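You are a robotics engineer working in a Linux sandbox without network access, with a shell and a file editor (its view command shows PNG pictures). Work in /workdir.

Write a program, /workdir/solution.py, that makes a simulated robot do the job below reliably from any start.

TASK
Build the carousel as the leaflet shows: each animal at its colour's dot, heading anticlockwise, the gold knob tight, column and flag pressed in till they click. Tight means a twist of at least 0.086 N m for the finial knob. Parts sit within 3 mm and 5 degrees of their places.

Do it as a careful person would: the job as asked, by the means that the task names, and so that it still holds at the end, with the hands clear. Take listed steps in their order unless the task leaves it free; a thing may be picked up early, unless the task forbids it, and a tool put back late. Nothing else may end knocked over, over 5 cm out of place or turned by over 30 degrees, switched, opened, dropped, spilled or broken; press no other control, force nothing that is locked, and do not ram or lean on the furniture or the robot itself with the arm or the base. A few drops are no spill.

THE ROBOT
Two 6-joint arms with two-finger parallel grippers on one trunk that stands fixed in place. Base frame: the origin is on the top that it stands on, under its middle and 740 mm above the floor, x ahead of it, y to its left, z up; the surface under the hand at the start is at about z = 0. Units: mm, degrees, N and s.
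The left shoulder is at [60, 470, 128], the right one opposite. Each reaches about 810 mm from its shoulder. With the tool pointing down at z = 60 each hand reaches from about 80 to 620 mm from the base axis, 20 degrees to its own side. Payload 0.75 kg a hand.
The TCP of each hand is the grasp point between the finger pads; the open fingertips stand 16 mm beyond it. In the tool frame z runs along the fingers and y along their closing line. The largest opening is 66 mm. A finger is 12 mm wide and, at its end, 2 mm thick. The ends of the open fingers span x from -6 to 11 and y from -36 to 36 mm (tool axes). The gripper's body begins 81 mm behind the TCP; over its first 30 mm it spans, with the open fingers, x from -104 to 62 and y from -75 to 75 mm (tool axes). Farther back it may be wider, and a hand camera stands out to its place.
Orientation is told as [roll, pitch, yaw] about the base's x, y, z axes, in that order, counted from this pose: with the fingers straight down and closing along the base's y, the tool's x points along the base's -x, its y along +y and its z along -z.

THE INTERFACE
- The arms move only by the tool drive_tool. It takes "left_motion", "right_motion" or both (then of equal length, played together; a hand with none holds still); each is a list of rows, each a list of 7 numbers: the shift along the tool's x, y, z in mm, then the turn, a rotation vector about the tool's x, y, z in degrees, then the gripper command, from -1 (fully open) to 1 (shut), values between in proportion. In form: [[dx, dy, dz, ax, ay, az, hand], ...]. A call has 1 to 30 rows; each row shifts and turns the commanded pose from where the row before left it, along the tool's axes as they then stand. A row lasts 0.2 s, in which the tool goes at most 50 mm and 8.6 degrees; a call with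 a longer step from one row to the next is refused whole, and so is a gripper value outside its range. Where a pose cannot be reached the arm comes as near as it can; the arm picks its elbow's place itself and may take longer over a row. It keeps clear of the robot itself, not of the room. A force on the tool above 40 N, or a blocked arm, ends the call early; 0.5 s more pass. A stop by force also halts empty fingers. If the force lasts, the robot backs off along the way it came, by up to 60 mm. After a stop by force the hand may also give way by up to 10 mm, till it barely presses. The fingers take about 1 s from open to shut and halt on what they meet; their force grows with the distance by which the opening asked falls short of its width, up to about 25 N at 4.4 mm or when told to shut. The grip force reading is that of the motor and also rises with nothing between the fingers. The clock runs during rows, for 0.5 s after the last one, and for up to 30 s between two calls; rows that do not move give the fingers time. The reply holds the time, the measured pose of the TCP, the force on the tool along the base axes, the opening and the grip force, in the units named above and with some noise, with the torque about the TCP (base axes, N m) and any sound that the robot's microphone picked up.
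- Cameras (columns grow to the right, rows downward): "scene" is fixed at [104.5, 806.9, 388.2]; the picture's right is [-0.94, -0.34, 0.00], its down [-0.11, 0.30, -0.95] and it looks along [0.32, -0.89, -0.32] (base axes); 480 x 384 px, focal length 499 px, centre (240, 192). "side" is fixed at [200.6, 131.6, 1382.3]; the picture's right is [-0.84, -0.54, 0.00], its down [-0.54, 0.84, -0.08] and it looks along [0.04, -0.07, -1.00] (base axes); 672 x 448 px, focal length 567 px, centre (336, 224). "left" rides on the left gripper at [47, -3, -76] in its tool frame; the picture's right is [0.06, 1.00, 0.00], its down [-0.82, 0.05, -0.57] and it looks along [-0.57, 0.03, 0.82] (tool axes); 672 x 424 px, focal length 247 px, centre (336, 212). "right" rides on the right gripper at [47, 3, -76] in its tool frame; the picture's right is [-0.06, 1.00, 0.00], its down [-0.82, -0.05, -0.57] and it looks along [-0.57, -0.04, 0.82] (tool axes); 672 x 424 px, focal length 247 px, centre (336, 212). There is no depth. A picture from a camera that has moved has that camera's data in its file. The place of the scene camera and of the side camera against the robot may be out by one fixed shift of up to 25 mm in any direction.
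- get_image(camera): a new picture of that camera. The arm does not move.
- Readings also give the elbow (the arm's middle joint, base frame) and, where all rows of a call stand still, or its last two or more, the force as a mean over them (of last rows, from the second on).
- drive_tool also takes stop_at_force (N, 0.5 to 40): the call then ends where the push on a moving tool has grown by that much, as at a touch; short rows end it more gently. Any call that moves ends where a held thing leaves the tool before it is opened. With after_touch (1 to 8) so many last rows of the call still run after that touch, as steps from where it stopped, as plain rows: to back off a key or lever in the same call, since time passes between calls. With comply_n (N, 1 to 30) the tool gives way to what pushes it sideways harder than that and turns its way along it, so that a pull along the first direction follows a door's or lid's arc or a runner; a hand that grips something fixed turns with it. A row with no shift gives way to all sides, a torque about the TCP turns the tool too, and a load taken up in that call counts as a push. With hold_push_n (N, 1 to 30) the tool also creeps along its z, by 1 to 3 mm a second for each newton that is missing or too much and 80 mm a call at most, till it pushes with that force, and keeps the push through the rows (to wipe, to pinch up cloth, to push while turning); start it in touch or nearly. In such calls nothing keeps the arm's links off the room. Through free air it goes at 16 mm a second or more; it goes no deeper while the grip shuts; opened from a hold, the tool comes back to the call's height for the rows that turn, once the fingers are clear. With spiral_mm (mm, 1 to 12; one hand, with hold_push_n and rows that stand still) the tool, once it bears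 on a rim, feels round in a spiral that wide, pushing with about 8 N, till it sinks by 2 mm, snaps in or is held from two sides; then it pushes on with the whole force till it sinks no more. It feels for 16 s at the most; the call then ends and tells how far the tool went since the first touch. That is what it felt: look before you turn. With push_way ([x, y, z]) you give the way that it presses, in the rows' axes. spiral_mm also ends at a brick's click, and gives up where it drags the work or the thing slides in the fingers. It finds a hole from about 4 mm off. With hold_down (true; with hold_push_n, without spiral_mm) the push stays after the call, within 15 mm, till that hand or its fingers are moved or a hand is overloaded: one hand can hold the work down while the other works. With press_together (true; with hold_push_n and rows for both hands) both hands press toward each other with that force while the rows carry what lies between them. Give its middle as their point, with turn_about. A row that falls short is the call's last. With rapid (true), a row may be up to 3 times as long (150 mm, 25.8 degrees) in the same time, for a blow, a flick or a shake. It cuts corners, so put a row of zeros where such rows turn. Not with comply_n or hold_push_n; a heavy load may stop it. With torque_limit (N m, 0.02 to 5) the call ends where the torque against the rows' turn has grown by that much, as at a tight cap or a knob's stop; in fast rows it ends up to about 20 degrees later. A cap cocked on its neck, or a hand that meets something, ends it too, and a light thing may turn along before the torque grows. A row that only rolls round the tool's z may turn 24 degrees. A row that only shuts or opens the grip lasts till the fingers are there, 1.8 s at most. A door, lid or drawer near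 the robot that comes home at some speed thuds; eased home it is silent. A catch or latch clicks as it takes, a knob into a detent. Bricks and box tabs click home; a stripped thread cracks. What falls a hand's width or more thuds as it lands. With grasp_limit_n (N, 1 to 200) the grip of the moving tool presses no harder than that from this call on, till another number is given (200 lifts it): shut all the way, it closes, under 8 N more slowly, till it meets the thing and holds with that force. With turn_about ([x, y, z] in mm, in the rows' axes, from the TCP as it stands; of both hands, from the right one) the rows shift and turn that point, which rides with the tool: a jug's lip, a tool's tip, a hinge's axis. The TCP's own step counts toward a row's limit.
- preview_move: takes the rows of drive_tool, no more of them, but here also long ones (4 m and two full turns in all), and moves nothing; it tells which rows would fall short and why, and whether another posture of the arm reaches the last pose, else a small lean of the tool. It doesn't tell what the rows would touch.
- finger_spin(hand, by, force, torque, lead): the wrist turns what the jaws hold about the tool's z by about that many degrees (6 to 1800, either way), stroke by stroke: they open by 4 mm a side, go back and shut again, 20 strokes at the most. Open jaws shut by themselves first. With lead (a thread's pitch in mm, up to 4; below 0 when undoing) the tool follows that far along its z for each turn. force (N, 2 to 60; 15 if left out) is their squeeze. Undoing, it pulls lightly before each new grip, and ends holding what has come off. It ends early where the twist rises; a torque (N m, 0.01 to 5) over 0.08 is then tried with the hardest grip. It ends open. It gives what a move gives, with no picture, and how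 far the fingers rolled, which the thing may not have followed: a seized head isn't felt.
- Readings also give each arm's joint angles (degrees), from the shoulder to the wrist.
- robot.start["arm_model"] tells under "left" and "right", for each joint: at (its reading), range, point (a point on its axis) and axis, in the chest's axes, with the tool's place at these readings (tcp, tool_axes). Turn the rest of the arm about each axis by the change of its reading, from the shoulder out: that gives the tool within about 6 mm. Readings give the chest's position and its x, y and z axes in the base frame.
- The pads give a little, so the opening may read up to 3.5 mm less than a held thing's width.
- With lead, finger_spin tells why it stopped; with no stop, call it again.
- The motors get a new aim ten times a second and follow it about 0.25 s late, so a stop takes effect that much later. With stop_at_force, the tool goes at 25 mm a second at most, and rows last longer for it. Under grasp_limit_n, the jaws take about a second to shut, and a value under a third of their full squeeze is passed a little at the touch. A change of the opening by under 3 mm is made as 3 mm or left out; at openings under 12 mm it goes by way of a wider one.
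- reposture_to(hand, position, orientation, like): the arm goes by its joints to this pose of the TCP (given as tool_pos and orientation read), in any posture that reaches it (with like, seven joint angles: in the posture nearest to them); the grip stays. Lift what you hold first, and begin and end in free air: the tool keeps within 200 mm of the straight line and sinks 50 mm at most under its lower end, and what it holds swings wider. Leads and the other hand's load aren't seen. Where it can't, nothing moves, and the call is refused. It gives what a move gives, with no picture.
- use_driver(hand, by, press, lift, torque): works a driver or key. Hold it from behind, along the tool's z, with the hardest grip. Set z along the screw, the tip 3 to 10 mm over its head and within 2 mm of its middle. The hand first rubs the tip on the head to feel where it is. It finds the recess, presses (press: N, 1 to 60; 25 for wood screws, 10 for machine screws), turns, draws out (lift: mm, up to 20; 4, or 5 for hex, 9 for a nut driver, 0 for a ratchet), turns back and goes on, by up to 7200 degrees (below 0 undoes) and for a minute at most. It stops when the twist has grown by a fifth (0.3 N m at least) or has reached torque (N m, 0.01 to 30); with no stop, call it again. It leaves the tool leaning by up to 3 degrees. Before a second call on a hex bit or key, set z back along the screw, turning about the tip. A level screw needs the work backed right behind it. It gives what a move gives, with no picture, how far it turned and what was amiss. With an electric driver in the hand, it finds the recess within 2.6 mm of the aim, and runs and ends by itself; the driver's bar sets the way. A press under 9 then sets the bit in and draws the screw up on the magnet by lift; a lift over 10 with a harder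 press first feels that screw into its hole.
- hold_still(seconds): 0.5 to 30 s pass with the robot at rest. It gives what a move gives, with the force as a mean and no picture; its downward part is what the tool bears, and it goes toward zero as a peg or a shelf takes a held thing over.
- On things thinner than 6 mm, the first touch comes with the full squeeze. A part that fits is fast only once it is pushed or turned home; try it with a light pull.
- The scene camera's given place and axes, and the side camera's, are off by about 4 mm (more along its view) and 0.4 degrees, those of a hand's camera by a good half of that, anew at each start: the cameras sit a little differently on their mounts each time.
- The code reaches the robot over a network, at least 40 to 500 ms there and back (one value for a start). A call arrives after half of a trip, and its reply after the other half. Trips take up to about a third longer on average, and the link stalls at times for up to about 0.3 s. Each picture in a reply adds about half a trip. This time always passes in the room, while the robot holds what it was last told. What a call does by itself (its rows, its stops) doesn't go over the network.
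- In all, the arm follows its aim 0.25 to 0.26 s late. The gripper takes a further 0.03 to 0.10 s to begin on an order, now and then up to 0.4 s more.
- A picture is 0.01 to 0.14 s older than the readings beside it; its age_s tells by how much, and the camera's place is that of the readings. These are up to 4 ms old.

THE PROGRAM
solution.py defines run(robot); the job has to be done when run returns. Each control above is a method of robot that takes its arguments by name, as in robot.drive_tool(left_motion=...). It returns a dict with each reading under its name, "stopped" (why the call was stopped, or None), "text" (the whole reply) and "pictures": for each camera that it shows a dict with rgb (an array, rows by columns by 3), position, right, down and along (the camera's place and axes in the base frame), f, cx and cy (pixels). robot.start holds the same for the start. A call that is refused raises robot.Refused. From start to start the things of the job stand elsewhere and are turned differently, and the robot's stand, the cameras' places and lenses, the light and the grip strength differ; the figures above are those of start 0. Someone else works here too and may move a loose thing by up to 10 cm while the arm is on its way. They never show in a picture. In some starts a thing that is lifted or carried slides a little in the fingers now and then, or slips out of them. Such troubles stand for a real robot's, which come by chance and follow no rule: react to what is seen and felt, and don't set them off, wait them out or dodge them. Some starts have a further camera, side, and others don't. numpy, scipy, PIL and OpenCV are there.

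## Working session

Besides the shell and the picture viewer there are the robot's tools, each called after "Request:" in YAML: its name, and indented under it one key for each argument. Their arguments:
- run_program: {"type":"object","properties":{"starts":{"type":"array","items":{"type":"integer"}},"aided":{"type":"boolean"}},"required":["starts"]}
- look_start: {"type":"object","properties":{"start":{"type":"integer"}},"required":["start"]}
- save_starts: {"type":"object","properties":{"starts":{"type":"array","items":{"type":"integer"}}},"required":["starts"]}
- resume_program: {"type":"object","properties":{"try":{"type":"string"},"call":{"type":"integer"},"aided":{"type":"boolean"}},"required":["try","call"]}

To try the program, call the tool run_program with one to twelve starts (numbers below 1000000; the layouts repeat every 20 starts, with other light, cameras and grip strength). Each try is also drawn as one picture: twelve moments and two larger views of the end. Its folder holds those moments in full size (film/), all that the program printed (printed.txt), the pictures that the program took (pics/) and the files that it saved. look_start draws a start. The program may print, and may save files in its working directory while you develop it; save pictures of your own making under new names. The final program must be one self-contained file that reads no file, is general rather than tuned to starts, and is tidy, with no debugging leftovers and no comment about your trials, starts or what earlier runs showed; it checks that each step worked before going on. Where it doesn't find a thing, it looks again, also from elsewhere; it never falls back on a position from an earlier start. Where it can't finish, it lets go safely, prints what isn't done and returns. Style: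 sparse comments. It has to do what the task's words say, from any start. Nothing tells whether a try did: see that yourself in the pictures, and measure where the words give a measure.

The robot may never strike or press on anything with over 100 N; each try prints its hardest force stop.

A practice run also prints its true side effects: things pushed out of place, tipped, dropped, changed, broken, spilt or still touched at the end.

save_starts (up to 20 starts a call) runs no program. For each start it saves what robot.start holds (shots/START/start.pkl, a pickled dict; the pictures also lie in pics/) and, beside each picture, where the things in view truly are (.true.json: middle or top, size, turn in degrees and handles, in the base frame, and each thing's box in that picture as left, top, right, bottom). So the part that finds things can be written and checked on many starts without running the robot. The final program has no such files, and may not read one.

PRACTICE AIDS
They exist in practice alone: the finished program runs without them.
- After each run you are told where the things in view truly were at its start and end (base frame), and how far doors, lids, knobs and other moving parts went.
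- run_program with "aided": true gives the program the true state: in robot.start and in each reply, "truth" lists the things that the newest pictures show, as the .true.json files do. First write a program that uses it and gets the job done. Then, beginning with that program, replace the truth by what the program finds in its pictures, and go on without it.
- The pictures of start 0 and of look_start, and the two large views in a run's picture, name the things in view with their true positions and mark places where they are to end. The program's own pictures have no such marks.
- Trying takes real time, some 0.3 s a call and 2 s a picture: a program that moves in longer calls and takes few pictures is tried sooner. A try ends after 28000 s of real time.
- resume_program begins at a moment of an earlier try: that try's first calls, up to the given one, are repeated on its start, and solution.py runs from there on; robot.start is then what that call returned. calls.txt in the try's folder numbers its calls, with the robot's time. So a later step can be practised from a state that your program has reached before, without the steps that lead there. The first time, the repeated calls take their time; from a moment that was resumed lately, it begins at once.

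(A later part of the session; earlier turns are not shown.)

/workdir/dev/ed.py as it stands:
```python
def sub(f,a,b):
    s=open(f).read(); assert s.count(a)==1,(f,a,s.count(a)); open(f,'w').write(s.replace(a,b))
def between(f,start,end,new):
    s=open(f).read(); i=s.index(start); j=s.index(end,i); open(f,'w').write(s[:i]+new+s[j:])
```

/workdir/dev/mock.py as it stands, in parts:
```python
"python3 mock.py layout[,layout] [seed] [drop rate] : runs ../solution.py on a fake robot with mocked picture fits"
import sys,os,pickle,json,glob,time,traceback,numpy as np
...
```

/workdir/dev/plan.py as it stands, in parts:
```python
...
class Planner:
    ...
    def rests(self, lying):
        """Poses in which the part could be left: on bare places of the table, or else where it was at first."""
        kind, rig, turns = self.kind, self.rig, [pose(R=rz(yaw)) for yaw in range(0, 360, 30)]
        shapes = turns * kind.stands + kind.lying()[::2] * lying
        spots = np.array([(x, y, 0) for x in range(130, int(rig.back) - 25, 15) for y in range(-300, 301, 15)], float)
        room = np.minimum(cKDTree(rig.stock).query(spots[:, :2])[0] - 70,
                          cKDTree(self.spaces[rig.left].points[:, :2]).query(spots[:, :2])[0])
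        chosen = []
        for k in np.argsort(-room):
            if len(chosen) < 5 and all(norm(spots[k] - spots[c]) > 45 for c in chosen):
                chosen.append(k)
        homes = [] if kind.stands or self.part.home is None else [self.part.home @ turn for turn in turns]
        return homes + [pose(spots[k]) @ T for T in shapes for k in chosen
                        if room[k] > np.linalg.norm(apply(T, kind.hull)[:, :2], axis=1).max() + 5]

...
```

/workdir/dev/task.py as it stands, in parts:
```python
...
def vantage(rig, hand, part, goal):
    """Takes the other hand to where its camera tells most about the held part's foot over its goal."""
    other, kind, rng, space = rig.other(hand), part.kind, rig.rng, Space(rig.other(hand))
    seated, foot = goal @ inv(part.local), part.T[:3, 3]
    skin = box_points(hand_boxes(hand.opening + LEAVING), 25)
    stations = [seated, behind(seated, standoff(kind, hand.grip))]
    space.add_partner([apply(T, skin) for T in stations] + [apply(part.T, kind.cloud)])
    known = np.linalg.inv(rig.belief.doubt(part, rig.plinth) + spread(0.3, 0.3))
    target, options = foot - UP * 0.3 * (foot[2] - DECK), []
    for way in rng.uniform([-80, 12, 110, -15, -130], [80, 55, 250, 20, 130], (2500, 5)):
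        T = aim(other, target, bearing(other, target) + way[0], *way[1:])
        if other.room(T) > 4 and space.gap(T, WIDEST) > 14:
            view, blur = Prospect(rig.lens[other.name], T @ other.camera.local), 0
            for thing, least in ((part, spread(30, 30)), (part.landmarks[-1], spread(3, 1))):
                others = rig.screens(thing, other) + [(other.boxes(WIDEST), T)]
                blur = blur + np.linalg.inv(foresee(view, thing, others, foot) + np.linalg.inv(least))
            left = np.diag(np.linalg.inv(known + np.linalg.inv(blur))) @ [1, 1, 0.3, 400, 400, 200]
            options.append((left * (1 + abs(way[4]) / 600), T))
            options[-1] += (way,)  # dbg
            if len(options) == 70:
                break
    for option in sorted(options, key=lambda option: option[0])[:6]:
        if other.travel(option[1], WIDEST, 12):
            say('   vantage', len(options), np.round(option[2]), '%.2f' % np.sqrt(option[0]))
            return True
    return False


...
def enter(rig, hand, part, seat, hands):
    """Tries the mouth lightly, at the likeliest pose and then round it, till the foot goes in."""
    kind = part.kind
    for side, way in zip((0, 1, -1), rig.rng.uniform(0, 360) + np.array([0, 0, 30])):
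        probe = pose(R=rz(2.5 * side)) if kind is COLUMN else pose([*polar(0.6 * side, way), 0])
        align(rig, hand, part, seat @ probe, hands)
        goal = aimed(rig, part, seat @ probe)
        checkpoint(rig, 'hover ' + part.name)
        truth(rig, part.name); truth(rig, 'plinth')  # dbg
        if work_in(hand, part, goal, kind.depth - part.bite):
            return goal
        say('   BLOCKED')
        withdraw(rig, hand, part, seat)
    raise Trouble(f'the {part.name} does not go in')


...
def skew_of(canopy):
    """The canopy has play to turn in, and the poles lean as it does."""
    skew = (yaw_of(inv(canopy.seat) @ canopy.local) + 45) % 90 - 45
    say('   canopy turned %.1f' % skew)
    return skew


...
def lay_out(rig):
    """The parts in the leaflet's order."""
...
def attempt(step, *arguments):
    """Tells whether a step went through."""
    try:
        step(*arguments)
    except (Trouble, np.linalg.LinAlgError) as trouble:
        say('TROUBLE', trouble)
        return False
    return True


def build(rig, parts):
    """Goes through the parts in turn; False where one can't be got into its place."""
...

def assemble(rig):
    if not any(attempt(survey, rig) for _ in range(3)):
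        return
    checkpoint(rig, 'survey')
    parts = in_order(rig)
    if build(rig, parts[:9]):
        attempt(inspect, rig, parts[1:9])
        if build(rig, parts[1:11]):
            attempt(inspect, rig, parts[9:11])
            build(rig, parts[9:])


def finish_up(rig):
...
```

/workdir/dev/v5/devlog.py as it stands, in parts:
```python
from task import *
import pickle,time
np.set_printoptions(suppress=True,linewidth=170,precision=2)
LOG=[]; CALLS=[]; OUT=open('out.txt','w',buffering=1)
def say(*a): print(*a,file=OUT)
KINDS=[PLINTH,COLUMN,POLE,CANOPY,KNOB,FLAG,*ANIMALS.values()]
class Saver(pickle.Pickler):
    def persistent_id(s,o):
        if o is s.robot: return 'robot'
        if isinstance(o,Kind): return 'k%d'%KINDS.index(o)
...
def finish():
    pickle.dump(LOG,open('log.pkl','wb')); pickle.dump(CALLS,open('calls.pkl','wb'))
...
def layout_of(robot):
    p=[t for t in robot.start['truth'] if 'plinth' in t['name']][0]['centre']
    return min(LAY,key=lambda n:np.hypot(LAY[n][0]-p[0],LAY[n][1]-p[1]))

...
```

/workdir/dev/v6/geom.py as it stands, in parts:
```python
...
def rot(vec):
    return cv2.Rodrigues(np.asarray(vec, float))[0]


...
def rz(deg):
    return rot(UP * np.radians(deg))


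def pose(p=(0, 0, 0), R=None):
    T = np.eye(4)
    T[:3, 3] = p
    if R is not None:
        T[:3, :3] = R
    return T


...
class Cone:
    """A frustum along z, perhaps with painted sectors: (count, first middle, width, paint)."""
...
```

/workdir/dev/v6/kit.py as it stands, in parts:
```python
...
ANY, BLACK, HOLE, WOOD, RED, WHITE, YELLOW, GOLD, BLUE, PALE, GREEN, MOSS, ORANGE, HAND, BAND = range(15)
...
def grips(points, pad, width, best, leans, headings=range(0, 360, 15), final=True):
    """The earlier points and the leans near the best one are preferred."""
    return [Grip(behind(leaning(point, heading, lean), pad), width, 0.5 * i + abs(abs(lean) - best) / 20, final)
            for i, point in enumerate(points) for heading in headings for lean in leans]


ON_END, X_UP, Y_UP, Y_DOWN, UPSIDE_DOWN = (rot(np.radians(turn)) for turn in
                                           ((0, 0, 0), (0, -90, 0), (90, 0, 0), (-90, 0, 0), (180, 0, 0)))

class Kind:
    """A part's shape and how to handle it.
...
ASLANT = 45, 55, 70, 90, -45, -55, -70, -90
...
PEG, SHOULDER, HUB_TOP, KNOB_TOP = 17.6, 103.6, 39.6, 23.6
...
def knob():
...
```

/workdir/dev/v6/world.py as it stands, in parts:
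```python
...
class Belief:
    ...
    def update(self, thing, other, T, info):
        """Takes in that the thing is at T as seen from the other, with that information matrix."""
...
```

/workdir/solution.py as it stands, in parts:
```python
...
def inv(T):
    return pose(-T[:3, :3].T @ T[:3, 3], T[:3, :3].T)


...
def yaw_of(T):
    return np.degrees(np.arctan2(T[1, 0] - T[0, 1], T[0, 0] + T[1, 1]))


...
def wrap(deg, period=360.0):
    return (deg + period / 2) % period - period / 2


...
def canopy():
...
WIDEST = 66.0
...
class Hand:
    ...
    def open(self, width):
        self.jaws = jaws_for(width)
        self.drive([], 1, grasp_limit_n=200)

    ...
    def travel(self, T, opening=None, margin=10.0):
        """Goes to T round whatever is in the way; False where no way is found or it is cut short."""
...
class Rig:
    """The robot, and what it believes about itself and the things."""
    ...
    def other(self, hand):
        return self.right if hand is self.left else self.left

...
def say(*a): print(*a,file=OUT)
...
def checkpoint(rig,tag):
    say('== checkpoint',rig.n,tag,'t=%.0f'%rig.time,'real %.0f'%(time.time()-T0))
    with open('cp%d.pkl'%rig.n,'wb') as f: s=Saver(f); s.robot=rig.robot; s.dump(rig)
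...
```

```bash
cd /workdir/dev; export OMP_NUM_THREADS=1 OPENBLAS_NUM_THREADS=1; cat > /tmp/e.py <<'E'
from ed import *
f='task.py'
sub(f,"            options[-1] += (way,)  # dbg\n","")
sub(f,'''    for option in sorted(options, key=lambda option: option[0])[:6]:
        if other.travel(option[1], WIDEST, 12):
            say('   vantage', len(options), np.round(option[2]), '%.2f' % np.sqrt(option[0]))
            return True
    return False
''','''    return any(other.travel(T, WIDEST, 12) for _, T in sorted(options, key=lambda option: option[0])[:6])
''')
sub(f,'''    except (Trouble, np.linalg.LinAlgError) as trouble:
        say('TROUBLE', trouble)
''','''    except Exception as trouble:
        print('trouble:', trouble)
        say('TROUBLE', trouble if isinstance(trouble, Trouble) else 'CRASH ' + __import__('traceback').format_exc())
''')
sub(f,'''    skew = (yaw_of(inv(canopy.seat) @ canopy.local) + 45) % 90 - 45
    say('   canopy turned %.1f' % skew)
    return skew
''','''    say('   canopy turned %.1f' % wrap(yaw_of(inv(canopy.seat) @ canopy.local), 90))
    return wrap(yaw_of(inv(canopy.seat) @ canopy.local), 90)
''')
sub(f,'''def assemble(rig):
    if not any(attempt(survey, rig) for _ in range(3)):
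        return
''','''def assemble(rig):
    if not any(attempt(survey, rig) for _ in range(3)):
        return
''')
open('main.py','w').write('''from task import *


def run(robot):
    rig = Rig(robot)
    lay_out(rig)
    attempt(assemble, rig)
    finish_up(rig)
''')
open('head.py','w').write('''"""Builds the wooden carousel.

Models of the parts are fitted to the colour borders in the hand cameras' pictures, and one Kalman filter holds
the parts' poses together with the arms' errors. One hand puts a part in while the other hand's camera watches.
"""
''')
E
PYTHONPATH=. python3 /tmp/e.py; cat > build.py <<'E'
"python3 build.py dev | final | files... : joins the modules into ../solution.py"
import sys,re,ast,collections
def body(f):
    s=open(f).read()
    return re.sub(r'^from (geom|kin|kit|world|motion|sight|plan|task|devlog) import \*\n+','',s,flags=re.M).strip('\n')
base='geom kin kit world motion sight plan task'.split(); a=sys.argv[1:]; final=a[0]=='final'
files=base+['main'] if final else base+['devlog',(a+['xm'])[1]] if a[0]=='dev' else a
s='\n\n\n'.join(body(f+'.py') for f in files)+'\n'
if final:
    s=open('head.py').read()+''.join(l for l in s.splitlines(True) if not (l.strip().startswith(('say(','checkpoint(')) or l.rstrip().endswith('# dbg')))
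    tree=ast.parse(s); used=collections.Counter(re.findall(r'[A-Za-z_]\w*',s))
    print('used once:',[w for n in ast.walk(tree) for w in ([n.name] if isinstance(n,(ast.FunctionDef,ast.ClassDef)) else [n.id] if isinstance(n,ast.Name) and isinstance(n.ctx,ast.Store) else [n.attr] if isinstance(n,ast.Attribute) and isinstance(n.ctx,ast.Store) else []) if used[w]==1])
    for fn in ast.walk(tree):
        if isinstance(fn,ast.FunctionDef):
            N=[n for n in ast.walk(fn) if isinstance(n,ast.Name)]; idle=({n.id for n in N if isinstance(n.ctx,ast.Store)}|{x.arg for x in fn.args.args})-{n.id for n in N if isinstance(n.ctx,ast.Load)}-{'_','self'}
            if idle: print('idle in',fn.name,idle)
    print('long:',[i+1 for i,l in enumerate(s.splitlines()) if len(l)>120],'lines',s.count('\n'),'leftovers',re.findall(r'say\(|truth|checkpoint|dbg',s))
open(a[1] if final and len(a)>1 else '../solution.py','w').write(s)
E
python3 build.py final /tmp/final.py; awk 'length>120{print FILENAME": "FNR": "$0}' /tmp/final.py
```

```text
used once: ['run', '__len__', 'ON_END']
idle in paint_at {'X'}
long: [481, 1395] lines 2334 leftovers []
/tmp/final.py: 481:     return Kind(pieces, 360, step=24, holder=[Cone(8, 8, 0, 7, BAND)], stands=False, depth=low, rise=18, upright=by_stick,
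/tmp/final.py: 1395:     disc = np.array([(x, y, PEG) for x, y in itertools.product(np.arange(-15, 15, 0.4), repeat=2) if np.hypot(x, y) < 15])
```

```bash
cd /workdir/dev; export OMP_NUM_THREADS=1 OPENBLAS_NUM_THREADS=1; cat > /tmp/e.py <<'E'
from ed import *
sub('kit.py','''ON_END, X_UP, Y_UP, Y_DOWN, UPSIDE_DOWN = (rot(np.radians(turn)) for turn in
                                           ((0, 0, 0), (0, -90, 0), (90, 0, 0), (-90, 0, 0), (180, 0, 0)))''',
'''X_UP, Y_UP, Y_DOWN, UPSIDE_DOWN = map(rot, np.radians([(0, -90, 0), (90, 0, 0), (-90, 0, 0), (180, 0, 0)]))''')
sub('kit.py','''    return Kind(pieces, 360, step=24, holder=[Cone(8, 8, 0, 7, BAND)], stands=False, depth=low, rise=18, upright=by_stick,
                falls=(Y_UP, Y_DOWN), side=grips([(0, 0, 15.5)], 13.5, 2 * collar, 50, ASLANT, range(60, 301, 15)))''',
'''    by_collar = grips([(0, 0, 15.5)], 13.5, 2 * collar, 50, ASLANT, range(60, 301, 15))
    return Kind(pieces, 360, step=24, holder=[Cone(8, 8, 0, 7, BAND)], stands=False, depth=low, rise=18,
                upright=by_stick, falls=(Y_UP, Y_DOWN), side=by_collar)''')
sub('sight.py','''    disc = np.array([(x, y, PEG) for x, y in itertools.product(np.arange(-15, 15, 0.4), repeat=2) if np.hypot(x, y) < 15])
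''','''    ticks = np.arange(-15, 15, 0.4)
    disc = np.array([(x, y, PEG) for x in ticks for y in ticks if np.hypot(x, y) < 15])
''')
E
PYTHONPATH=. python3 /tmp/e.py; cat > x12.py <<'E'
from devlog import *
FORCE={}
_true=is_true
def is_true(rig,canopy):
    r=_true(rig,canopy)
    if rig.knob.fast and FORCE.pop('true',0): say('FORCED true_up'); return False
    return r
_fetch=fetch
def fetch(rig,hand,part,grip):
    _fetch(rig,hand,part,grip)
    if FORCE.pop(part.name,0): say('FORCED regrip'); part.balks=3
def run(robot):
    try:
        L=layout_of(robot)
        FORCE.update({8:{'true':1},13:{'true':1},9:{'flag':1},1:{'flag':1,'pole':1},2:{'true':1},3:{'column':1,'knob':1},5:{'canopy':1,'flag':1}}.get(L,{}))
        rig=Rig(robot); lay_out(rig); attempt(assemble,rig); finish_up(rig); say('END t=%.0f'%rig.time,[p.name for p in rig.parts if not p.done])
    except Exception:
        import traceback; say('CRASH',traceback.format_exc()); print('CRASH')
    finally: finish()
E
python3 build.py final /tmp/final.py; python3 build.py dev x12;  (timeout 560 python3 mock.py 1,5 > /tmp/p1.txt 2>&1 &  timeout 560 python3 mock.py 3,9 > /tmp/p2.txt 2>&1; wait; cat /tmp/p1.txt /tmp/p2.txt); grep -h -A3 "^FORCED" /tmp/mock/{1,5,3,9}_0/out.txt | grep -v "see #"
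```

```text
used once: ['run', '__len__']
idle in paint_at {'X'}
long: [] lines 2335 leftovers []
the carousel is built
layout 1 seed 0 t=1509 calls 896 cpu 266 seated 12 fast 3 knocks 0
     stance knob left 0
     stance knob left 0
     stance canopy left 0
     stance knob left 0
trouble: neither hand can bring the canopy to its place
the carousel is built
layout 5 seed 0 t=1433 calls 851 cpu 249 seated 12 fast 3 knocks 0
     TROUBLE neither hand can bring the canopy to its place
     stance knob left 0
     stance knob left 0
     stance canopy left 0
     stance knob left 0
the carousel is built
layout 3 seed 0 t=1481 calls 874 cpu 129 seated 12 fast 3 knocks 0
     stance knob left 1
     stance knob left 0
     stance canopy left 0
     stance knob left 0
the carousel is built
layout 9 seed 0 t=1538 calls 886 cpu 298 seated 12 fast 3 knocks 0
     stance knob left 1
     stance knob left 0
     stance canopy left 0
     stance knob left 0
FORCED regrip
plan pole left held True [252.94  17.7   22.  ] lean 20 t=516
--
FORCED regrip
plan flag right held False [ 217.53 -320.47    3.99] lean 30 t=1389
   .   7.0 r  0.0 t -0.1 F 0.0
--
FORCED regrip
TROUBLE neither hand can bring the canopy to its place
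plan canopy right held True [252.98  78.03 126.  ] lean 20 t=840
--
FORCED regrip
plan flag right held False [ 219.   -284.01    4.01] lean 30 t=1314
   .   7.0 r  0.0 t -0.1 F 0.0
--
FORCED regrip
plan column right held False [145.  75.   0.] lean 15 t=94
--
FORCED regrip
plan knob right held False [145.  75.   0.] lean 20 t=977
   .   7.0 r -0.0 t  0.0 F 0.0
--
FORCED regrip
plan flag right held False [ 219.69 -327.41    3.99] lean 30 t=1418
   .   7.0 r  0.0 t  0.1 F 0.0
```

```bash
cd /workdir/dev; export OMP_NUM_THREADS=1 OPENBLAS_NUM_THREADS=1; cat > /tmp/e.py <<'E'
from ed import *
sub('plan.py',"homes = [] if kind.stands or self.part.home is None else [self.part.home @ turn for turn in turns]","homes = [] if kind.stands and kind.holder or home is None else [home @ turn for turn in turns]")
sub('plan.py',"        kind, rig, turns = self.kind, self.rig, [pose(R=rz(yaw)) for yaw in range(0, 360, 30)]\n","        kind, rig, home, turns = self.kind, self.rig, self.part.home, [pose(R=rz(yaw)) for yaw in range(0, 360, 30)]\n")
E
PYTHONPATH=. python3 /tmp/e.py; python3 build.py final /tmp/final.py; python3 build.py dev x12; timeout 500 python3 mock.py 5
```

```text
used once: ['run', '__len__']
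idle in paint_at {'X'}
long: [] lines 2335 leftovers []
the carousel is built
layout 5 seed 0 t=1461 calls 876 cpu 242 seated 12 fast 3 knocks 0
     stance knob left 0
     stance knob left 0
     stance canopy left 0
     stance knob left 0
```

Request:
run_program:
  starts: [168,169,173,170,161,162,163,165,174,176,178,179]
  aided: true

```text
start 168: the program ran to its end; ended at 1496 s after 1067 calls; force stops 0; side effects: none; picture: runs/021_start168/film.png
truly, at the start (base frame, mm): carousel plinth middle [353.0, 15.0, 20.0], turned 86.0 degrees; wooden elephant middle [254.0, 337.0, 37.0], turned -93.0 degrees; wooden tiger middle [248.0, 231.0, 37.0], turned -93.0 degrees; wooden turtle middle [319.0, 335.0, 33.0], turned -93.0 degrees; wooden tapir middle [313.0, 224.0, 36.0], turned -93.0 degrees; striped pole middle [405.0, 362.0, 63.0], turned 177.0 degrees; striped pole middle [402.0, 306.0, 63.0], turned 177.0 degrees; striped pole middle [399.0, 250.0, 63.0], turned 177.0 degrees; striped pole middle [396.0, 194.0, 63.0], turned 177.0 degrees; carousel canopy middle [347.0, -288.0, 24.0], turned -178.0 degrees; centre column middle [245.0, -174.0, 82.0], turned -98.0 degrees; finial knob middle [217.0, -250.0, 16.0], turned 172.0 degrees; pennant flag middle [216.0, -335.0, 28.0], turned -98.0 degrees; carousel parts tray middle [316.0, -264.0, 10.0], turned -98.0 degrees; carousel parts tray middle [331.0, 282.0, 13.0], turned -93.0 degrees; carousel leaflet middle [588.0, 31.0, 133.0], turned -88.0 degrees
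truly, at the end (base frame, mm): carousel plinth middle [361.0, -1.0, 20.0], turned 86.0 degrees; wooden elephant middle [417.0, 0.0, 55.0], turned 86.0 degrees; wooden tiger middle [365.0, 54.0, 55.0], turned 176.0 degrees; wooden turtle middle [306.0, 1.0, 51.0], turned -94.0 degrees; wooden tapir middle [362.0, -56.0, 54.0], turned -4.0 degrees; striped pole middle [312.0, 56.0, 81.0], turned 130.0 degrees; striped pole middle [418.0, 49.0, 81.0], turned 143.0 degrees; striped pole middle [305.0, -50.0, 81.0], turned 130.0 degrees; striped pole middle [411.0, -57.0, 81.0], turned 162.0 degrees; carousel canopy middle [362.0, 0.0, 145.0], turned 177.0 degrees; centre column middle [361.0, -1.0, 100.0], turned -94.0 degrees; finial knob middle [361.0, -1.0, 177.0], turned 57.0 degrees; pennant flag middle [360.0, 8.0, 206.0], turned 100.0 degrees; carousel parts tray middle [316.0, -264.0, 10.0], turned -98.0 degrees; carousel parts tray middle [331.0, 282.0, 13.0], turned -93.0 degrees
trouble: the pole is not where it was
trouble: the canopy is still turned
the carousel is built

start 169: the program ran to its end; ended at 1346 s after 873 calls; force stops 0; side effects: none; picture: runs/021_start169/film.png
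truly, at the start (base frame, mm): carousel plinth middle [340.0, 36.0, 20.0], turned 36.0 degrees; wooden elephant middle [242.0, 361.0, 37.0], turned -90.0 degrees; wooden tiger middle [242.0, 255.0, 37.0], turned -90.0 degrees; wooden turtle middle [307.0, 362.0, 33.0], turned -90.0 degrees; wooden tapir middle [307.0, 251.0, 36.0], turned -90.0 degrees; striped pole middle [392.0, 394.0, 63.0], turned 180.0 degrees; striped pole middle [392.0, 338.0, 63.0], turned 180.0 degrees; striped pole middle [392.0, 282.0, 63.0], turned 180.0 degrees; striped pole middle [392.0, 226.0, 63.0], turned 180.0 degrees; carousel canopy middle [345.0, -275.0, 24.0], turned -171.0 degrees; centre column middle [230.0, -173.0, 82.0], turned -91.0 degrees; finial knob middle [211.0, -253.0, 16.0], turned 179.0 degrees; pennant flag middle [220.0, -337.0, 28.0], turned -91.0 degrees; carousel parts tray middle [322.0, 310.0, 13.0], turned -90.0 degrees; carousel parts tray middle [311.0, -254.0, 10.0], turned -91.0 degrees; carousel leaflet middle [593.0, -16.0, 133.0], turned -91.0 degrees
truly, at the end (base frame, mm): carousel plinth middle [334.0, 32.0, 20.0], turned 35.0 degrees; wooden elephant middle [369.0, -11.0, 55.0], turned 36.0 degrees; wooden tiger middle [378.0, 63.0, 55.0], turned 125.0 degrees; wooden turtle middle [300.0, 75.0, 51.0], turned -144.0 degrees; wooden tapir middle [292.0, -3.0, 54.0], turned -54.0 degrees; striped pole middle [346.0, 106.0, 81.0], turned 133.0 degrees; striped pole middle [260.0, 44.0, 81.0], turned 121.0 degrees; striped pole middle [408.0, 19.0, 81.0], turned 126.0 degrees; striped pole middle [321.0, -42.0, 81.0], turned -175.0 degrees; carousel canopy middle [334.0, 31.0, 145.0], turned -145.0 degrees; centre column middle [334.0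, 32.0, 100.0], turned -143.0 degrees; finial knob middle [334.0, 32.0, 177.0], turned 66.0 degrees; pennant flag middle [333.0, 41.0, 206.0], turned 94.0 degrees; carousel parts tray middle [322.0, 310.0, 13.0], turned -90.0 degrees; carousel parts tray middle [311.0, -255.0, 10.0], turned -91.0 degrees
the carousel is built

start 173: the program ran to its end; ended at 2000 s after 1076 calls; force stops 0; side effects: none; picture: runs/021_start173/film.png
truly, at the start (base frame, mm): carousel plinth middle [319.0, -36.0, 20.0], turned -175.0 degrees; wooden elephant middle [258.0, 288.0, 37.0], turned -89.0 degrees; wooden tiger middle [259.0, 182.0, 37.0], turned -89.0 degrees; wooden turtle middle [323.0, 290.0, 33.0], turned -89.0 degrees; wooden tapir middle [324.0, 179.0, 36.0], turned -89.0 degrees; striped pole middle [407.0, 323.0, 63.0], turned -179.0 degrees; striped pole middle [408.0, 267.0, 63.0], turned -179.0 degrees; striped pole middle [409.0, 211.0, 63.0], turned -179.0 degrees; striped pole middle [409.0, 155.0, 63.0], turned -179.0 degrees; carousel canopy middle [360.0, -342.0, 24.0], turned -176.0 degrees; centre column middle [255.0, -231.0, 82.0], turned -96.0 degrees; finial knob middle [229.0, -308.0, 16.0], turned 174.0 degrees; pennant flag middle [231.0, -393.0, 28.0], turned -96.0 degrees; carousel parts tray middle [329.0, -318.0, 10.0], turned -96.0 degrees; carousel parts tray middle [338.0, 238.0, 13.0], turned -89.0 degrees; carousel leaflet middle [596.0, -50.0, 133.0], turned -89.0 degrees
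truly, at the end (base frame, mm): carousel plinth middle [321.0, -42.0, 20.0], turned -176.0 degrees; wooden elephant middle [313.0, 13.0, 55.0], turned -176.0 degrees; wooden tiger middle [266.0, -45.0, 55.0], turned -86.0 degrees; wooden turtle middle [327.0, -96.0, 51.0], turned 4.0 degrees; wooden tapir middle [376.0, -33.0, 54.0], turned 94.0 degrees; striped pole middle [264.0, 8.0, 81.0], turned 146.0 degrees; striped pole middle [370.0, 15.0, 81.0], turned 136.0 degrees; striped pole middle [271.0, -98.0, 81.0], turned 115.0 degrees; striped pole middle [377.0, -91.0, 81.0], turned -95.0 degrees; carousel canopy middle [320.0, -42.0, 145.0], turned -177.0 degrees; centre column middle [321.0, -42.0, 100.0], turned -88.0 degrees; finial knob middle [321.0, -42.0, 177.0], turned -172.0 degrees; pennant flag middle [322.0, -33.0, 206.0], turned 80.0 degrees; carousel parts tray middle [328.0, -318.0, 10.0], turned -96.0 degrees; carousel parts tray middle [337.0, 239.0, 13.0], turned -89.0 degrees
trouble: the elephant does not go in
trouble: the canopy is still turned
the carousel is built

start 170: the program ran to its end; ended at 1221 s after 825 calls; force stops 0; side effects: none; picture: runs/021_start170/film.png
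truly, at the start (base frame, mm): carousel plinth middle [248.0, -52.0, 20.0], turned -15.0 degrees; wooden elephant middle [242.0, 261.0, 37.0], turned -90.0 degrees; wooden tiger middle [242.0, 155.0, 37.0], turned -90.0 degrees; wooden turtle middle [307.0, 262.0, 33.0], turned -90.0 degrees; wooden tapir middle [307.0, 151.0, 36.0], turned -90.0 degrees; striped pole middle [392.0, 294.0, 63.0], turned 180.0 degrees; striped pole middle [392.0, 238.0, 63.0], turned 180.0 degrees; striped pole middle [392.0, 182.0, 63.0], turned 180.0 degrees; striped pole middle [392.0, 126.0, 63.0], turned 180.0 degrees; carousel canopy middle [360.0, -386.0, 24.0], turned -175.0 degrees; centre column middle [254.0, -276.0, 82.0], turned -95.0 degrees; finial knob middle [228.0, -354.0, 16.0], turned 175.0 degrees; pennant flag middle [231.0, -438.0, 28.0], turned -95.0 degrees; carousel parts tray middle [328.0, -363.0, 10.0], turned -95.0 degrees; carousel parts tray middle [322.0, 210.0, 13.0], turned -90.0 degrees; carousel leaflet middle [593.0, -87.0, 133.0], turned -92.0 degrees
truly, at the end (base frame, mm): carousel plinth middle [249.0, -56.0, 20.0], turned -16.0 degrees; wooden elephant middle [238.0, -111.0, 55.0], turned -16.0 degrees; wooden tiger middle [302.0, -72.0, 55.0], turned 74.0 degrees; wooden turtle middle [262.0, -3.0, 51.0], turned 163.0 degrees; wooden tapir middle [195.0, -45.0, 54.0], turned -106.0 degrees; striped pole middle [213.0, 10.0, 81.0], turned 132.0 degrees; striped pole middle [315.0, -21.0, 81.0], turned 125.0 degrees; striped pole middle [183.0, -92.0, 81.0], turned 149.0 degrees; striped pole middle [284.0, -122.0, 81.0], turned -160.0 degrees; carousel canopy middle [249.0, -56.0, 145.0], turned -108.0 degrees; centre column middle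 [249.0, -56.0, 100.0], turned -105.0 degrees; finial knob middle [249.0, -56.0, 177.0], turned -165.0 degrees; pennant flag middle [254.0, -49.0, 206.0], turned 55.0 degrees; carousel parts tray middle [327.0, -363.0, 10.0], turned -95.0 degrees; carousel parts tray middle [322.0, 210.0, 13.0], turned -90.0 degrees
the carousel is built

start 161: the program ran to its end; ended at 1628 s after 937 calls; force stops 0; side effects: none; picture: runs/021_start161/film.png
truly, at the start (base frame, mm): carousel plinth middle [322.0, 47.0, 20.0], turned -22.0 degrees; wooden elephant middle [242.0, 361.0, 37.0], turned -90.0 degrees; wooden tiger middle [242.0, 255.0, 37.0], turned -90.0 degrees; wooden turtle middle [307.0, 363.0, 33.0], turned -90.0 degrees; wooden tapir middle [307.0, 251.0, 36.0], turned -90.0 degrees; striped pole middle [392.0, 394.0, 63.0], turned -180.0 degrees; striped pole middle [392.0, 338.0, 63.0], turned -180.0 degrees; striped pole middle [392.0, 282.0, 63.0], turned -180.0 degrees; striped pole middle [392.0, 226.0, 63.0], turned -180.0 degrees; carousel canopy middle [347.0, -281.0, 24.0], turned -177.0 degrees; centre column middle [244.0, -167.0, 82.0], turned -97.0 degrees; finial knob middle [216.0, -244.0, 16.0], turned 173.0 degrees; pennant flag middle [216.0, -329.0, 28.0], turned -97.0 degrees; carousel parts tray middle [316.0, -257.0, 10.0], turned -97.0 degrees; carousel leaflet middle [588.0, 43.0, 133.0], turned -93.0 degrees; carousel parts tray middle [322.0, 310.0, 13.0], turned -90.0 degrees
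truly, at the end (base frame, mm): carousel plinth middle [324.0, 42.0, 20.0], turned -22.0 degrees; wooden elephant middle [307.0, -11.0, 55.0], turned -22.0 degrees; wooden tiger middle [375.0, 21.0, 55.0], turned 68.0 degrees; wooden turtle middle [343.0, 94.0, 51.0], turned 158.0 degrees; wooden tapir middle [272.0, 59.0, 54.0], turned -112.0 degrees; striped pole middle [295.0, 111.0, 81.0], turned 136.0 degrees; striped pole middle [255.0, 13.0, 81.0], turned 140.0 degrees; striped pole middle [393.0, 70.0, 81.0], turned 142.0 degrees; striped pole middle [353.0, -28.0, 81.0], turned 112.0 degrees; carousel canopy middle [324.0, 41.0, 145.0], turned -113.0 degrees; centre column middle [324.0, 42.0, 100.0], turned -114.0 degrees; finial knob middle [324.0, 42.0, 177.0], turned -67.0 degrees; pennant flag middle [323.0, 50.0, 206.0], turned 97.0 degrees; carousel parts tray middle [322.0, 310.0, 13.0], turned -90.0 degrees; carousel parts tray middle [316.0, -257.0, 10.0], turned -97.0 degrees
the carousel is built

start 162: the program ran to its end; ended at 1429 s after 1085 calls; force stops 0; side effects: none; picture: runs/021_start162/film.png
truly, at the start (base frame, mm): carousel plinth middle [363.0, 27.0, 20.0], turned -28.0 degrees; wooden elephant middle [242.0, 361.0, 37.0], turned -90.0 degrees; wooden tiger middle [242.0, 255.0, 37.0], turned -90.0 degrees; wooden turtle middle [307.0, 362.0, 33.0], turned -90.0 degrees; wooden tapir middle [307.0, 251.0, 36.0], turned -90.0 degrees; striped pole middle [392.0, 394.0, 63.0], turned 180.0 degrees; striped pole middle [392.0, 338.0, 63.0], turned 180.0 degrees; striped pole middle [392.0, 282.0, 63.0], turned 180.0 degrees; striped pole middle [392.0, 226.0, 63.0], turned 180.0 degrees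; carousel canopy middle [353.0, -288.0, 24.0], turned -176.0 degrees; centre column middle [249.0, -176.0, 82.0], turned -96.0 degrees; finial knob middle [222.0, -253.0, 16.0], turned 174.0 degrees; pennant flag middle [223.0, -338.0, 28.0], turned -96.0 degrees; carousel parts tray middle [322.0, -264.0, 10.0], turned -96.0 degrees; carousel parts tray middle [322.0, 310.0, 13.0], turned -90.0 degrees; carousel leaflet middle [597.0, 30.0, 133.0], turned -90.0 degrees
truly, at the end (base frame, mm): carousel plinth middle [358.0, 17.0, 20.0], turned -32.0 degrees; wooden elephant middle [332.0, -32.0, 55.0], turned -33.0 degrees; wooden tiger middle [404.0, -12.0, 55.0], turned 58.0 degrees; wooden turtle middle [385.0, 65.0, 51.0], turned 148.0 degrees; wooden tapir middle [309.0, 43.0, 54.0], turned -122.0 degrees; striped pole middle [342.0, 90.0, 81.0], turned 128.0 degrees; striped pole middle [285.0, 1.0, 81.0], turned 130.0 degrees; striped pole middle [431.0, 33.0, 81.0], turned 150.0 degrees; striped pole middle [374.0, -56.0, 81.0], turned 131.0 degrees; carousel canopy middle [358.0, 17.0, 145.0], turned -124.0 degrees; centre column middle [358.0, 17.0, 100.0], turned -122.0 degrees; finial knob middle [358.0, 17.0, 177.0], turned -111.0 degrees; pennant flag middle [365.0, 22.0, 206.0], turned 29.0 degrees; carousel parts tray middle [322.0, 309.0, 13.0], turned -90.0 degrees; carousel parts tray middle [321.0, -264.0, 10.0], turned -96.0 degrees
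the carousel is built

start 163: the program ran to its end; ended at 1365 s after 921 calls; force stops 0; side effects: none; picture: runs/021_start163/film.png
truly, at the start (base frame, mm): carousel plinth middle [346.0, 40.0, 20.0], turned 75.0 degrees; wooden elephant middle [242.0, 361.0, 37.0], turned -90.0 degrees; wooden tiger middle [242.0, 255.0, 37.0], turned -90.0 degrees; wooden turtle middle [307.0, 362.0, 33.0], turned -90.0 degrees; wooden tapir middle [307.0, 251.0, 36.0], turned -90.0 degrees; striped pole middle [392.0, 394.0, 63.0], turned 180.0 degrees; striped pole middle [392.0, 338.0, 63.0], turned 180.0 degrees; striped pole middle [392.0, 282.0, 63.0], turned 180.0 degrees; striped pole middle [392.0, 226.0, 63.0], turned 180.0 degrees; carousel canopy middle [353.0, -274.0, 24.0], turned -166.0 degrees; centre column middle [230.0, -183.0, 82.0], turned -86.0 degrees; finial knob middle [218.0, -264.0, 16.0], turned -176.0 degrees; pennant flag middle [235.0, -347.0, 28.0], turned -86.0 degrees; carousel parts tray middle [322.0, 310.0, 13.0], turned -90.0 degrees; carousel leaflet middle [589.0, 70.0, 133.0], turned -89.0 degrees; carousel parts tray middle [318.0, -256.0, 10.0], turned -86.0 degrees
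truly, at the end (base frame, mm): carousel plinth middle [347.0, 39.0, 20.0], turned 73.0 degrees; wooden elephant middle [401.0, 28.0, 55.0], turned 73.0 degrees; wooden tiger middle [363.0, 92.0, 55.0], turned 163.0 degrees; wooden turtle middle [294.0, 53.0, 51.0], turned -107.0 degrees; wooden tapir middle [336.0, -15.0, 54.0], turned -17.0 degrees; striped pole middle [312.0, 105.0, 81.0], turned 129.0 degrees; striped pole middle [281.0, 4.0, 81.0], turned 132.0 degrees; striped pole middle [413.0, 75.0, 81.0], turned 166.0 degrees; striped pole middle [383.0, -27.0, 81.0], turned 179.0 degrees; carousel canopy middle [347.0, 39.0, 145.0], turned 163.0 degrees; centre column middle [347.0, 39.0, 100.0], turned -18.0 degrees; finial knob middle [347.0, 39.0, 177.0], turned 120.0 degrees; pennant flag middle [352.0, 47.0, 206.0], turned 61.0 degrees; carousel parts tray middle [322.0, 310.0, 13.0], turned -90.0 degrees; carousel parts tray middle [317.0, -258.0, 10.0], turned -85.0 degrees
the carousel is built

start 165: the program ran to its end; ended at 1344 s after 921 calls; force stops 0; side effects: none; picture: runs/021_start165/film.png
truly, at the start (base frame, mm): carousel plinth middle [253.0, 78.0, 20.0], turned -15.0 degrees; wooden elephant middle [249.0, 404.0, 37.0], turned -89.0 degrees; wooden tiger middle [251.0, 299.0, 37.0], turned -89.0 degrees; wooden turtle middle [314.0, 408.0, 33.0], turned -89.0 degrees; wooden tapir middle [316.0, 296.0, 36.0], turned -89.0 degrees; striped pole middle [398.0, 441.0, 63.0], turned -179.0 degrees; striped pole middle [399.0, 385.0, 63.0], turned -179.0 degrees; striped pole middle [401.0, 329.0, 63.0], turned -179.0 degrees; striped pole middle [402.0, 273.0, 63.0], turned -179.0 degrees;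 carousel canopy middle [343.0, -229.0, 24.0], turned -170.0 degrees; centre column middle [227.0, -130.0, 82.0], turned -90.0 degrees; finial knob middle [209.0, -210.0, 16.0], turned -180.0 degrees; pennant flag middle [220.0, -294.0, 28.0], turned -90.0 degrees; carousel parts tray middle [330.0, 356.0, 13.0], turned -89.0 degrees; carousel parts tray middle [309.0, -209.0, 10.0], turned -90.0 degrees; carousel leaflet middle [588.0, 105.0, 133.0], turned -91.0 degrees
truly, at the end (base frame, mm): carousel plinth middle [252.0, 78.0, 20.0], turned -17.0 degrees; wooden elephant middle [241.0, 24.0, 55.0], turned -17.0 degrees; wooden tiger middle [305.0, 62.0, 55.0], turned 72.0 degrees; wooden turtle middle [266.0, 131.0, 51.0], turned 163.0 degrees; wooden tapir middle [199.0, 90.0, 54.0], turned -107.0 degrees; striped pole middle [217.0, 144.0, 81.0], turned 128.0 degrees; striped pole middle [318.0, 113.0, 81.0], turned 113.0 degrees; striped pole middle [186.0, 43.0, 81.0], turned 127.0 degrees; striped pole middle [287.0, 12.0, 81.0], turned 119.0 degrees; carousel canopy middle [252.0, 78.0, 145.0], turned -107.0 degrees; centre column middle [252.0, 78.0, 100.0], turned -109.0 degrees; finial knob middle [252.0, 78.0, 177.0], turned -176.0 degrees; pennant flag middle [250.0, 87.0, 206.0], turned 103.0 degrees; carousel parts tray middle [330.0, 356.0, 13.0], turned -89.0 degrees; carousel parts tray middle [310.0, -210.0, 10.0], turned -90.0 degrees
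the carousel is built

start 174: the program ran to its end; ended at 1384 s after 828 calls; force stops 0; side effects: none; picture: runs/021_start174/film.png
truly, at the start (base frame, mm): carousel plinth middle [349.0, 41.0, 20.0], turned 152.0 degrees; wooden elephant middle [249.0, 352.0, 37.0], turned -91.0 degrees; wooden tiger middle [248.0, 247.0, 37.0], turned -91.0 degrees; wooden turtle middle [314.0, 353.0, 33.0], turned -91.0 degrees; wooden tapir middle [313.0, 242.0, 36.0], turned -91.0 degrees; striped pole middle [399.0, 384.0, 63.0], turned 179.0 degrees; striped pole middle [399.0, 328.0, 63.0], turned 179.0 degrees; striped pole middle [398.0, 272.0, 63.0], turned 179.0 degrees; striped pole middle [397.0, 216.0, 63.0], turned 179.0 degrees; carousel canopy middle [332.0, -271.0, 24.0], turned -174.0 degrees; centre column middle [224.0, -162.0, 82.0], turned -94.0 degrees; finial knob middle [200.0, -241.0, 16.0], turned 176.0 degrees; pennant flag middle [204.0, -325.0, 28.0], turned -94.0 degrees; carousel parts tray middle [328.0, 301.0, 13.0], turned -91.0 degrees; carousel parts tray middle [299.0, -248.0, 10.0], turned -94.0 degrees; carousel leaflet middle [589.0, -1.0, 133.0], turned -88.0 degrees
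truly, at the end (base frame, mm): carousel plinth middle [345.0, 40.0, 20.0], turned 151.0 degrees; wooden elephant middle [368.0, 90.0, 55.0], turned 151.0 degrees; wooden tiger middle [296.0, 67.0, 55.0], turned -120.0 degrees; wooden turtle middle [320.0, -9.0, 51.0], turned -29.0 degrees; wooden tapir middle [395.0, 17.0, 54.0], turned 61.0 degrees; striped pole middle [324.0, 113.0, 81.0], turned 132.0 degrees; striped pole middle [272.0, 20.0, 81.0], turned 148.0 degrees; striped pole middle [417.0, 60.0, 81.0], turned 105.0 degrees; striped pole middle [365.0, -32.0, 81.0], turned 168.0 degrees; carousel canopy middle [345.0, 40.0, 145.0], turned -30.0 degrees; centre column middle [345.0, 40.0, 100.0], turned -120.0 degrees; finial knob middle [345.0, 40.0, 177.0], turned -64.0 degrees; pennant flag middle [345.0, 49.0, 206.0], turned 90.0 degrees; carousel parts tray middle [299.0, -248.0, 10.0], turned -94.0 degrees; carousel parts tray middle [328.0, 301.0, 13.0], turned -91.0 degrees
the carousel is built

start 176: the program ran to its end; ended at 1513 s after 962 calls; force stops 0; side effects: none; picture: runs/021_start176/film.png
truly, at the start (base frame, mm): carousel plinth middle [322.0, 4.0, 20.0], turned -164.0 degrees; wooden elephant middle [257.0, 358.0, 37.0], turned -90.0 degrees; wooden tiger middle [258.0, 252.0, 37.0], turned -90.0 degrees; wooden turtle middle [322.0, 360.0, 33.0], turned -90.0 degrees; wooden tapir middle [323.0, 248.0, 36.0], turned -90.0 degrees; striped pole middle [407.0, 392.0, 63.0], turned -180.0 degrees; striped pole middle [407.0, 336.0, 63.0], turned -180.0 degrees; striped pole middle [408.0, 280.0, 63.0], turned -180.0 degrees; striped pole middle [408.0, 224.0, 63.0], turned -180.0 degrees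; carousel canopy middle [356.0, -270.0, 24.0], turned -170.0 degrees; centre column middle [240.0, -170.0, 82.0], turned -90.0 degrees; finial knob middle [222.0, -250.0, 16.0], turned 180.0 degrees; pennant flag middle [232.0, -334.0, 28.0], turned -90.0 degrees; carousel parts tray middle [337.0, 307.0, 13.0], turned -90.0 degrees; carousel parts tray middle [322.0, -250.0, 10.0], turned -90.0 degrees; carousel leaflet middle [587.0, 35.0, 133.0], turned -92.0 degrees
truly, at the end (base frame, mm): carousel plinth middle [335.0, -14.0, 20.0], turned -166.0 degrees; wooden elephant middle [317.0, 39.0, 55.0], turned -166.0 degrees; wooden tiger middle [281.0, -27.0, 55.0], turned -76.0 degrees; wooden turtle middle [350.0, -66.0, 51.0], turned 14.0 degrees; wooden tapir middle [387.0, 3.0, 54.0], turned 104.0 degrees; striped pole middle [271.0, 26.0, 81.0], turned 130.0 degrees; striped pole middle [374.0, 51.0, 81.0], turned 128.0 degrees; striped pole middle [295.0, -77.0, 81.0], turned 167.0 degrees; striped pole middle [399.0, -52.0, 81.0], turned 148.0 degrees; carousel canopy middle [335.0, -13.0, 145.0], turned -167.0 degrees; centre column middle [335.0, -14.0, 100.0], turned -76.0 degrees; finial knob middle [335.0, -14.0, 177.0], turned 178.0 degrees; pennant flag middle [326.0, -16.0, 206.0], turned -167.0 degrees; carousel parts tray middle [337.0, 307.0, 13.0], turned -90.0 degrees; carousel parts tray middle [322.0, -251.0, 10.0], turned -90.0 degrees
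trouble: the flag is not held as it seemed
trouble: the flag is not held as it seemed
the carousel is built

start 178: the program ran to its end; ended at 1161 s after 828 calls; force stops 0; side effects: none; picture: runs/021_start178/film.png
truly, at the start (base frame, mm): carousel plinth middle [323.0, 30.0, 20.0], turned -17.0 degrees; wooden elephant middle [242.0, 361.0, 37.0], turned -90.0 degrees; wooden tiger middle [242.0, 255.0, 37.0], turned -90.0 degrees; wooden turtle middle [307.0, 362.0, 33.0], turned -90.0 degrees; wooden tapir middle [307.0, 251.0, 36.0], turned -90.0 degrees; striped pole middle [392.0, 394.0, 63.0], turned 180.0 degrees; striped pole middle [392.0, 338.0, 63.0], turned 180.0 degrees; striped pole middle [392.0, 282.0, 63.0], turned 180.0 degrees; striped pole middle [392.0, 226.0, 63.0], turned 180.0 degrees; carousel canopy middle [358.0, -280.0, 24.0], turned -169.0 degrees; centre column middle [240.0, -182.0, 82.0], turned -89.0 degrees; finial knob middle [224.0, -262.0, 16.0], turned -179.0 degrees; pennant flag middle [235.0, -346.0, 28.0], turned -89.0 degrees; carousel parts tray middle [324.0, -261.0, 10.0], turned -89.0 degrees; carousel parts tray middle [322.0, 310.0, 13.0], turned -90.0 degrees; carousel leaflet middle [585.0, 21.0, 133.0], turned -91.0 degrees
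truly, at the end (base frame, mm): carousel plinth middle [321.0, 32.0, 20.0], turned -17.0 degrees; wooden elephant middle [309.0, -22.0, 55.0], turned -17.0 degrees; wooden tiger middle [374.0, 16.0, 55.0], turned 74.0 degrees; wooden turtle middle [335.0, 86.0, 51.0], turned 163.0 degrees; wooden tapir middle [267.0, 44.0, 54.0], turned -107.0 degrees; striped pole middle [286.0, 98.0, 81.0], turned 132.0 degrees; striped pole middle [255.0, -3.0, 81.0], turned 149.0 degrees; striped pole middle [387.0, 68.0, 81.0], turned 166.0 degrees; striped pole middle [356.0, -34.0, 81.0], turned 165.0 degrees; carousel canopy middle [321.0, 32.0, 145.0], turned -106.0 degrees; centre column middle [321.0, 32.0, 100.0], turned -107.0 degrees; finial knob middle [321.0, 32.0, 177.0], turned 165.0 degrees; pennant flag middle [326.0, 40.0, 206.0], turned 57.0 degrees; carousel parts tray middle [322.0, 310.0, 13.0], turned -90.0 degrees; carousel parts tray middle [324.0, -261.0, 10.0], turned -89.0 degrees
the carousel is built

start 179: the program ran to its end; ended at 1673 s after 1041 calls; force stops 0; side effects: none; picture: runs/021_start179/film.png
truly, at the start (base frame, mm): carousel plinth middle [275.0, 33.0, 20.0], turned -79.0 degrees; wooden elephant middle [246.0, 346.0, 37.0], turned -92.0 degrees; wooden tiger middle [243.0, 240.0, 37.0], turned -92.0 degrees; wooden turtle middle [311.0, 346.0, 33.0], turned -92.0 degrees; wooden tapir middle [308.0, 234.0, 36.0], turned -92.0 degrees; striped pole middle [396.0, 375.0, 63.0], turned 178.0 degrees; striped pole middle [395.0, 319.0, 63.0], turned 178.0 degrees; striped pole middle [394.0, 263.0, 63.0], turned 178.0 degrees; striped pole middle [392.0, 207.0, 63.0], turned 178.0 degrees;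 carousel canopy middle [348.0, -260.0, 24.0], turned -162.0 degrees; centre column middle [220.0, -176.0, 82.0], turned -82.0 degrees; finial knob middle [212.0, -257.0, 16.0], turned -172.0 degrees; pennant flag middle [233.0, -339.0, 28.0], turned -82.0 degrees; carousel parts tray middle [311.0, -244.0, 10.0], turned -82.0 degrees; carousel parts tray middle [324.0, 293.0, 13.0], turned -92.0 degrees; carousel leaflet middle [584.0, 44.0, 133.0], turned -92.0 degrees
truly, at the end (base frame, mm): carousel plinth middle [279.0, 27.0, 20.0], turned -79.0 degrees; wooden elephant middle [226.0, 12.0, 55.0], turned -79.0 degrees; wooden tiger middle [289.0, -27.0, 55.0], turned 11.0 degrees; wooden turtle middle [333.0, 39.0, 51.0], turned 101.0 degrees; wooden tapir middle [265.0, 80.0, 54.0], turned -169.0 degrees; striped pole middle [216.0, 69.0, 81.0], turned 127.0 degrees; striped pole middle [320.0, 89.0, 81.0], turned 155.0 degrees; striped pole middle [237.0, -35.0, 81.0], turned 156.0 degrees; striped pole middle [341.0, -15.0, 81.0], turned 100.0 degrees; carousel canopy middle [279.0, 27.0, 145.0], turned -169.0 degrees; centre column middle [279.0, 27.0, 100.0], turned -79.0 degrees; finial knob middle [279.0, 27.0, 177.0], turned -162.0 degrees; pennant flag middle [280.0, 36.0, 206.0], turned 80.0 degrees; carousel parts tray middle [324.0, 293.0, 13.0], turned -92.0 degrees; carousel parts tray middle [311.0, -245.0, 10.0], turned -82.0 degrees
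trouble: the tapir does not go in
trouble: the tapir does not go in
trouble: the canopy is still turned
trouble: the canopy is still turned
the carousel is built
```

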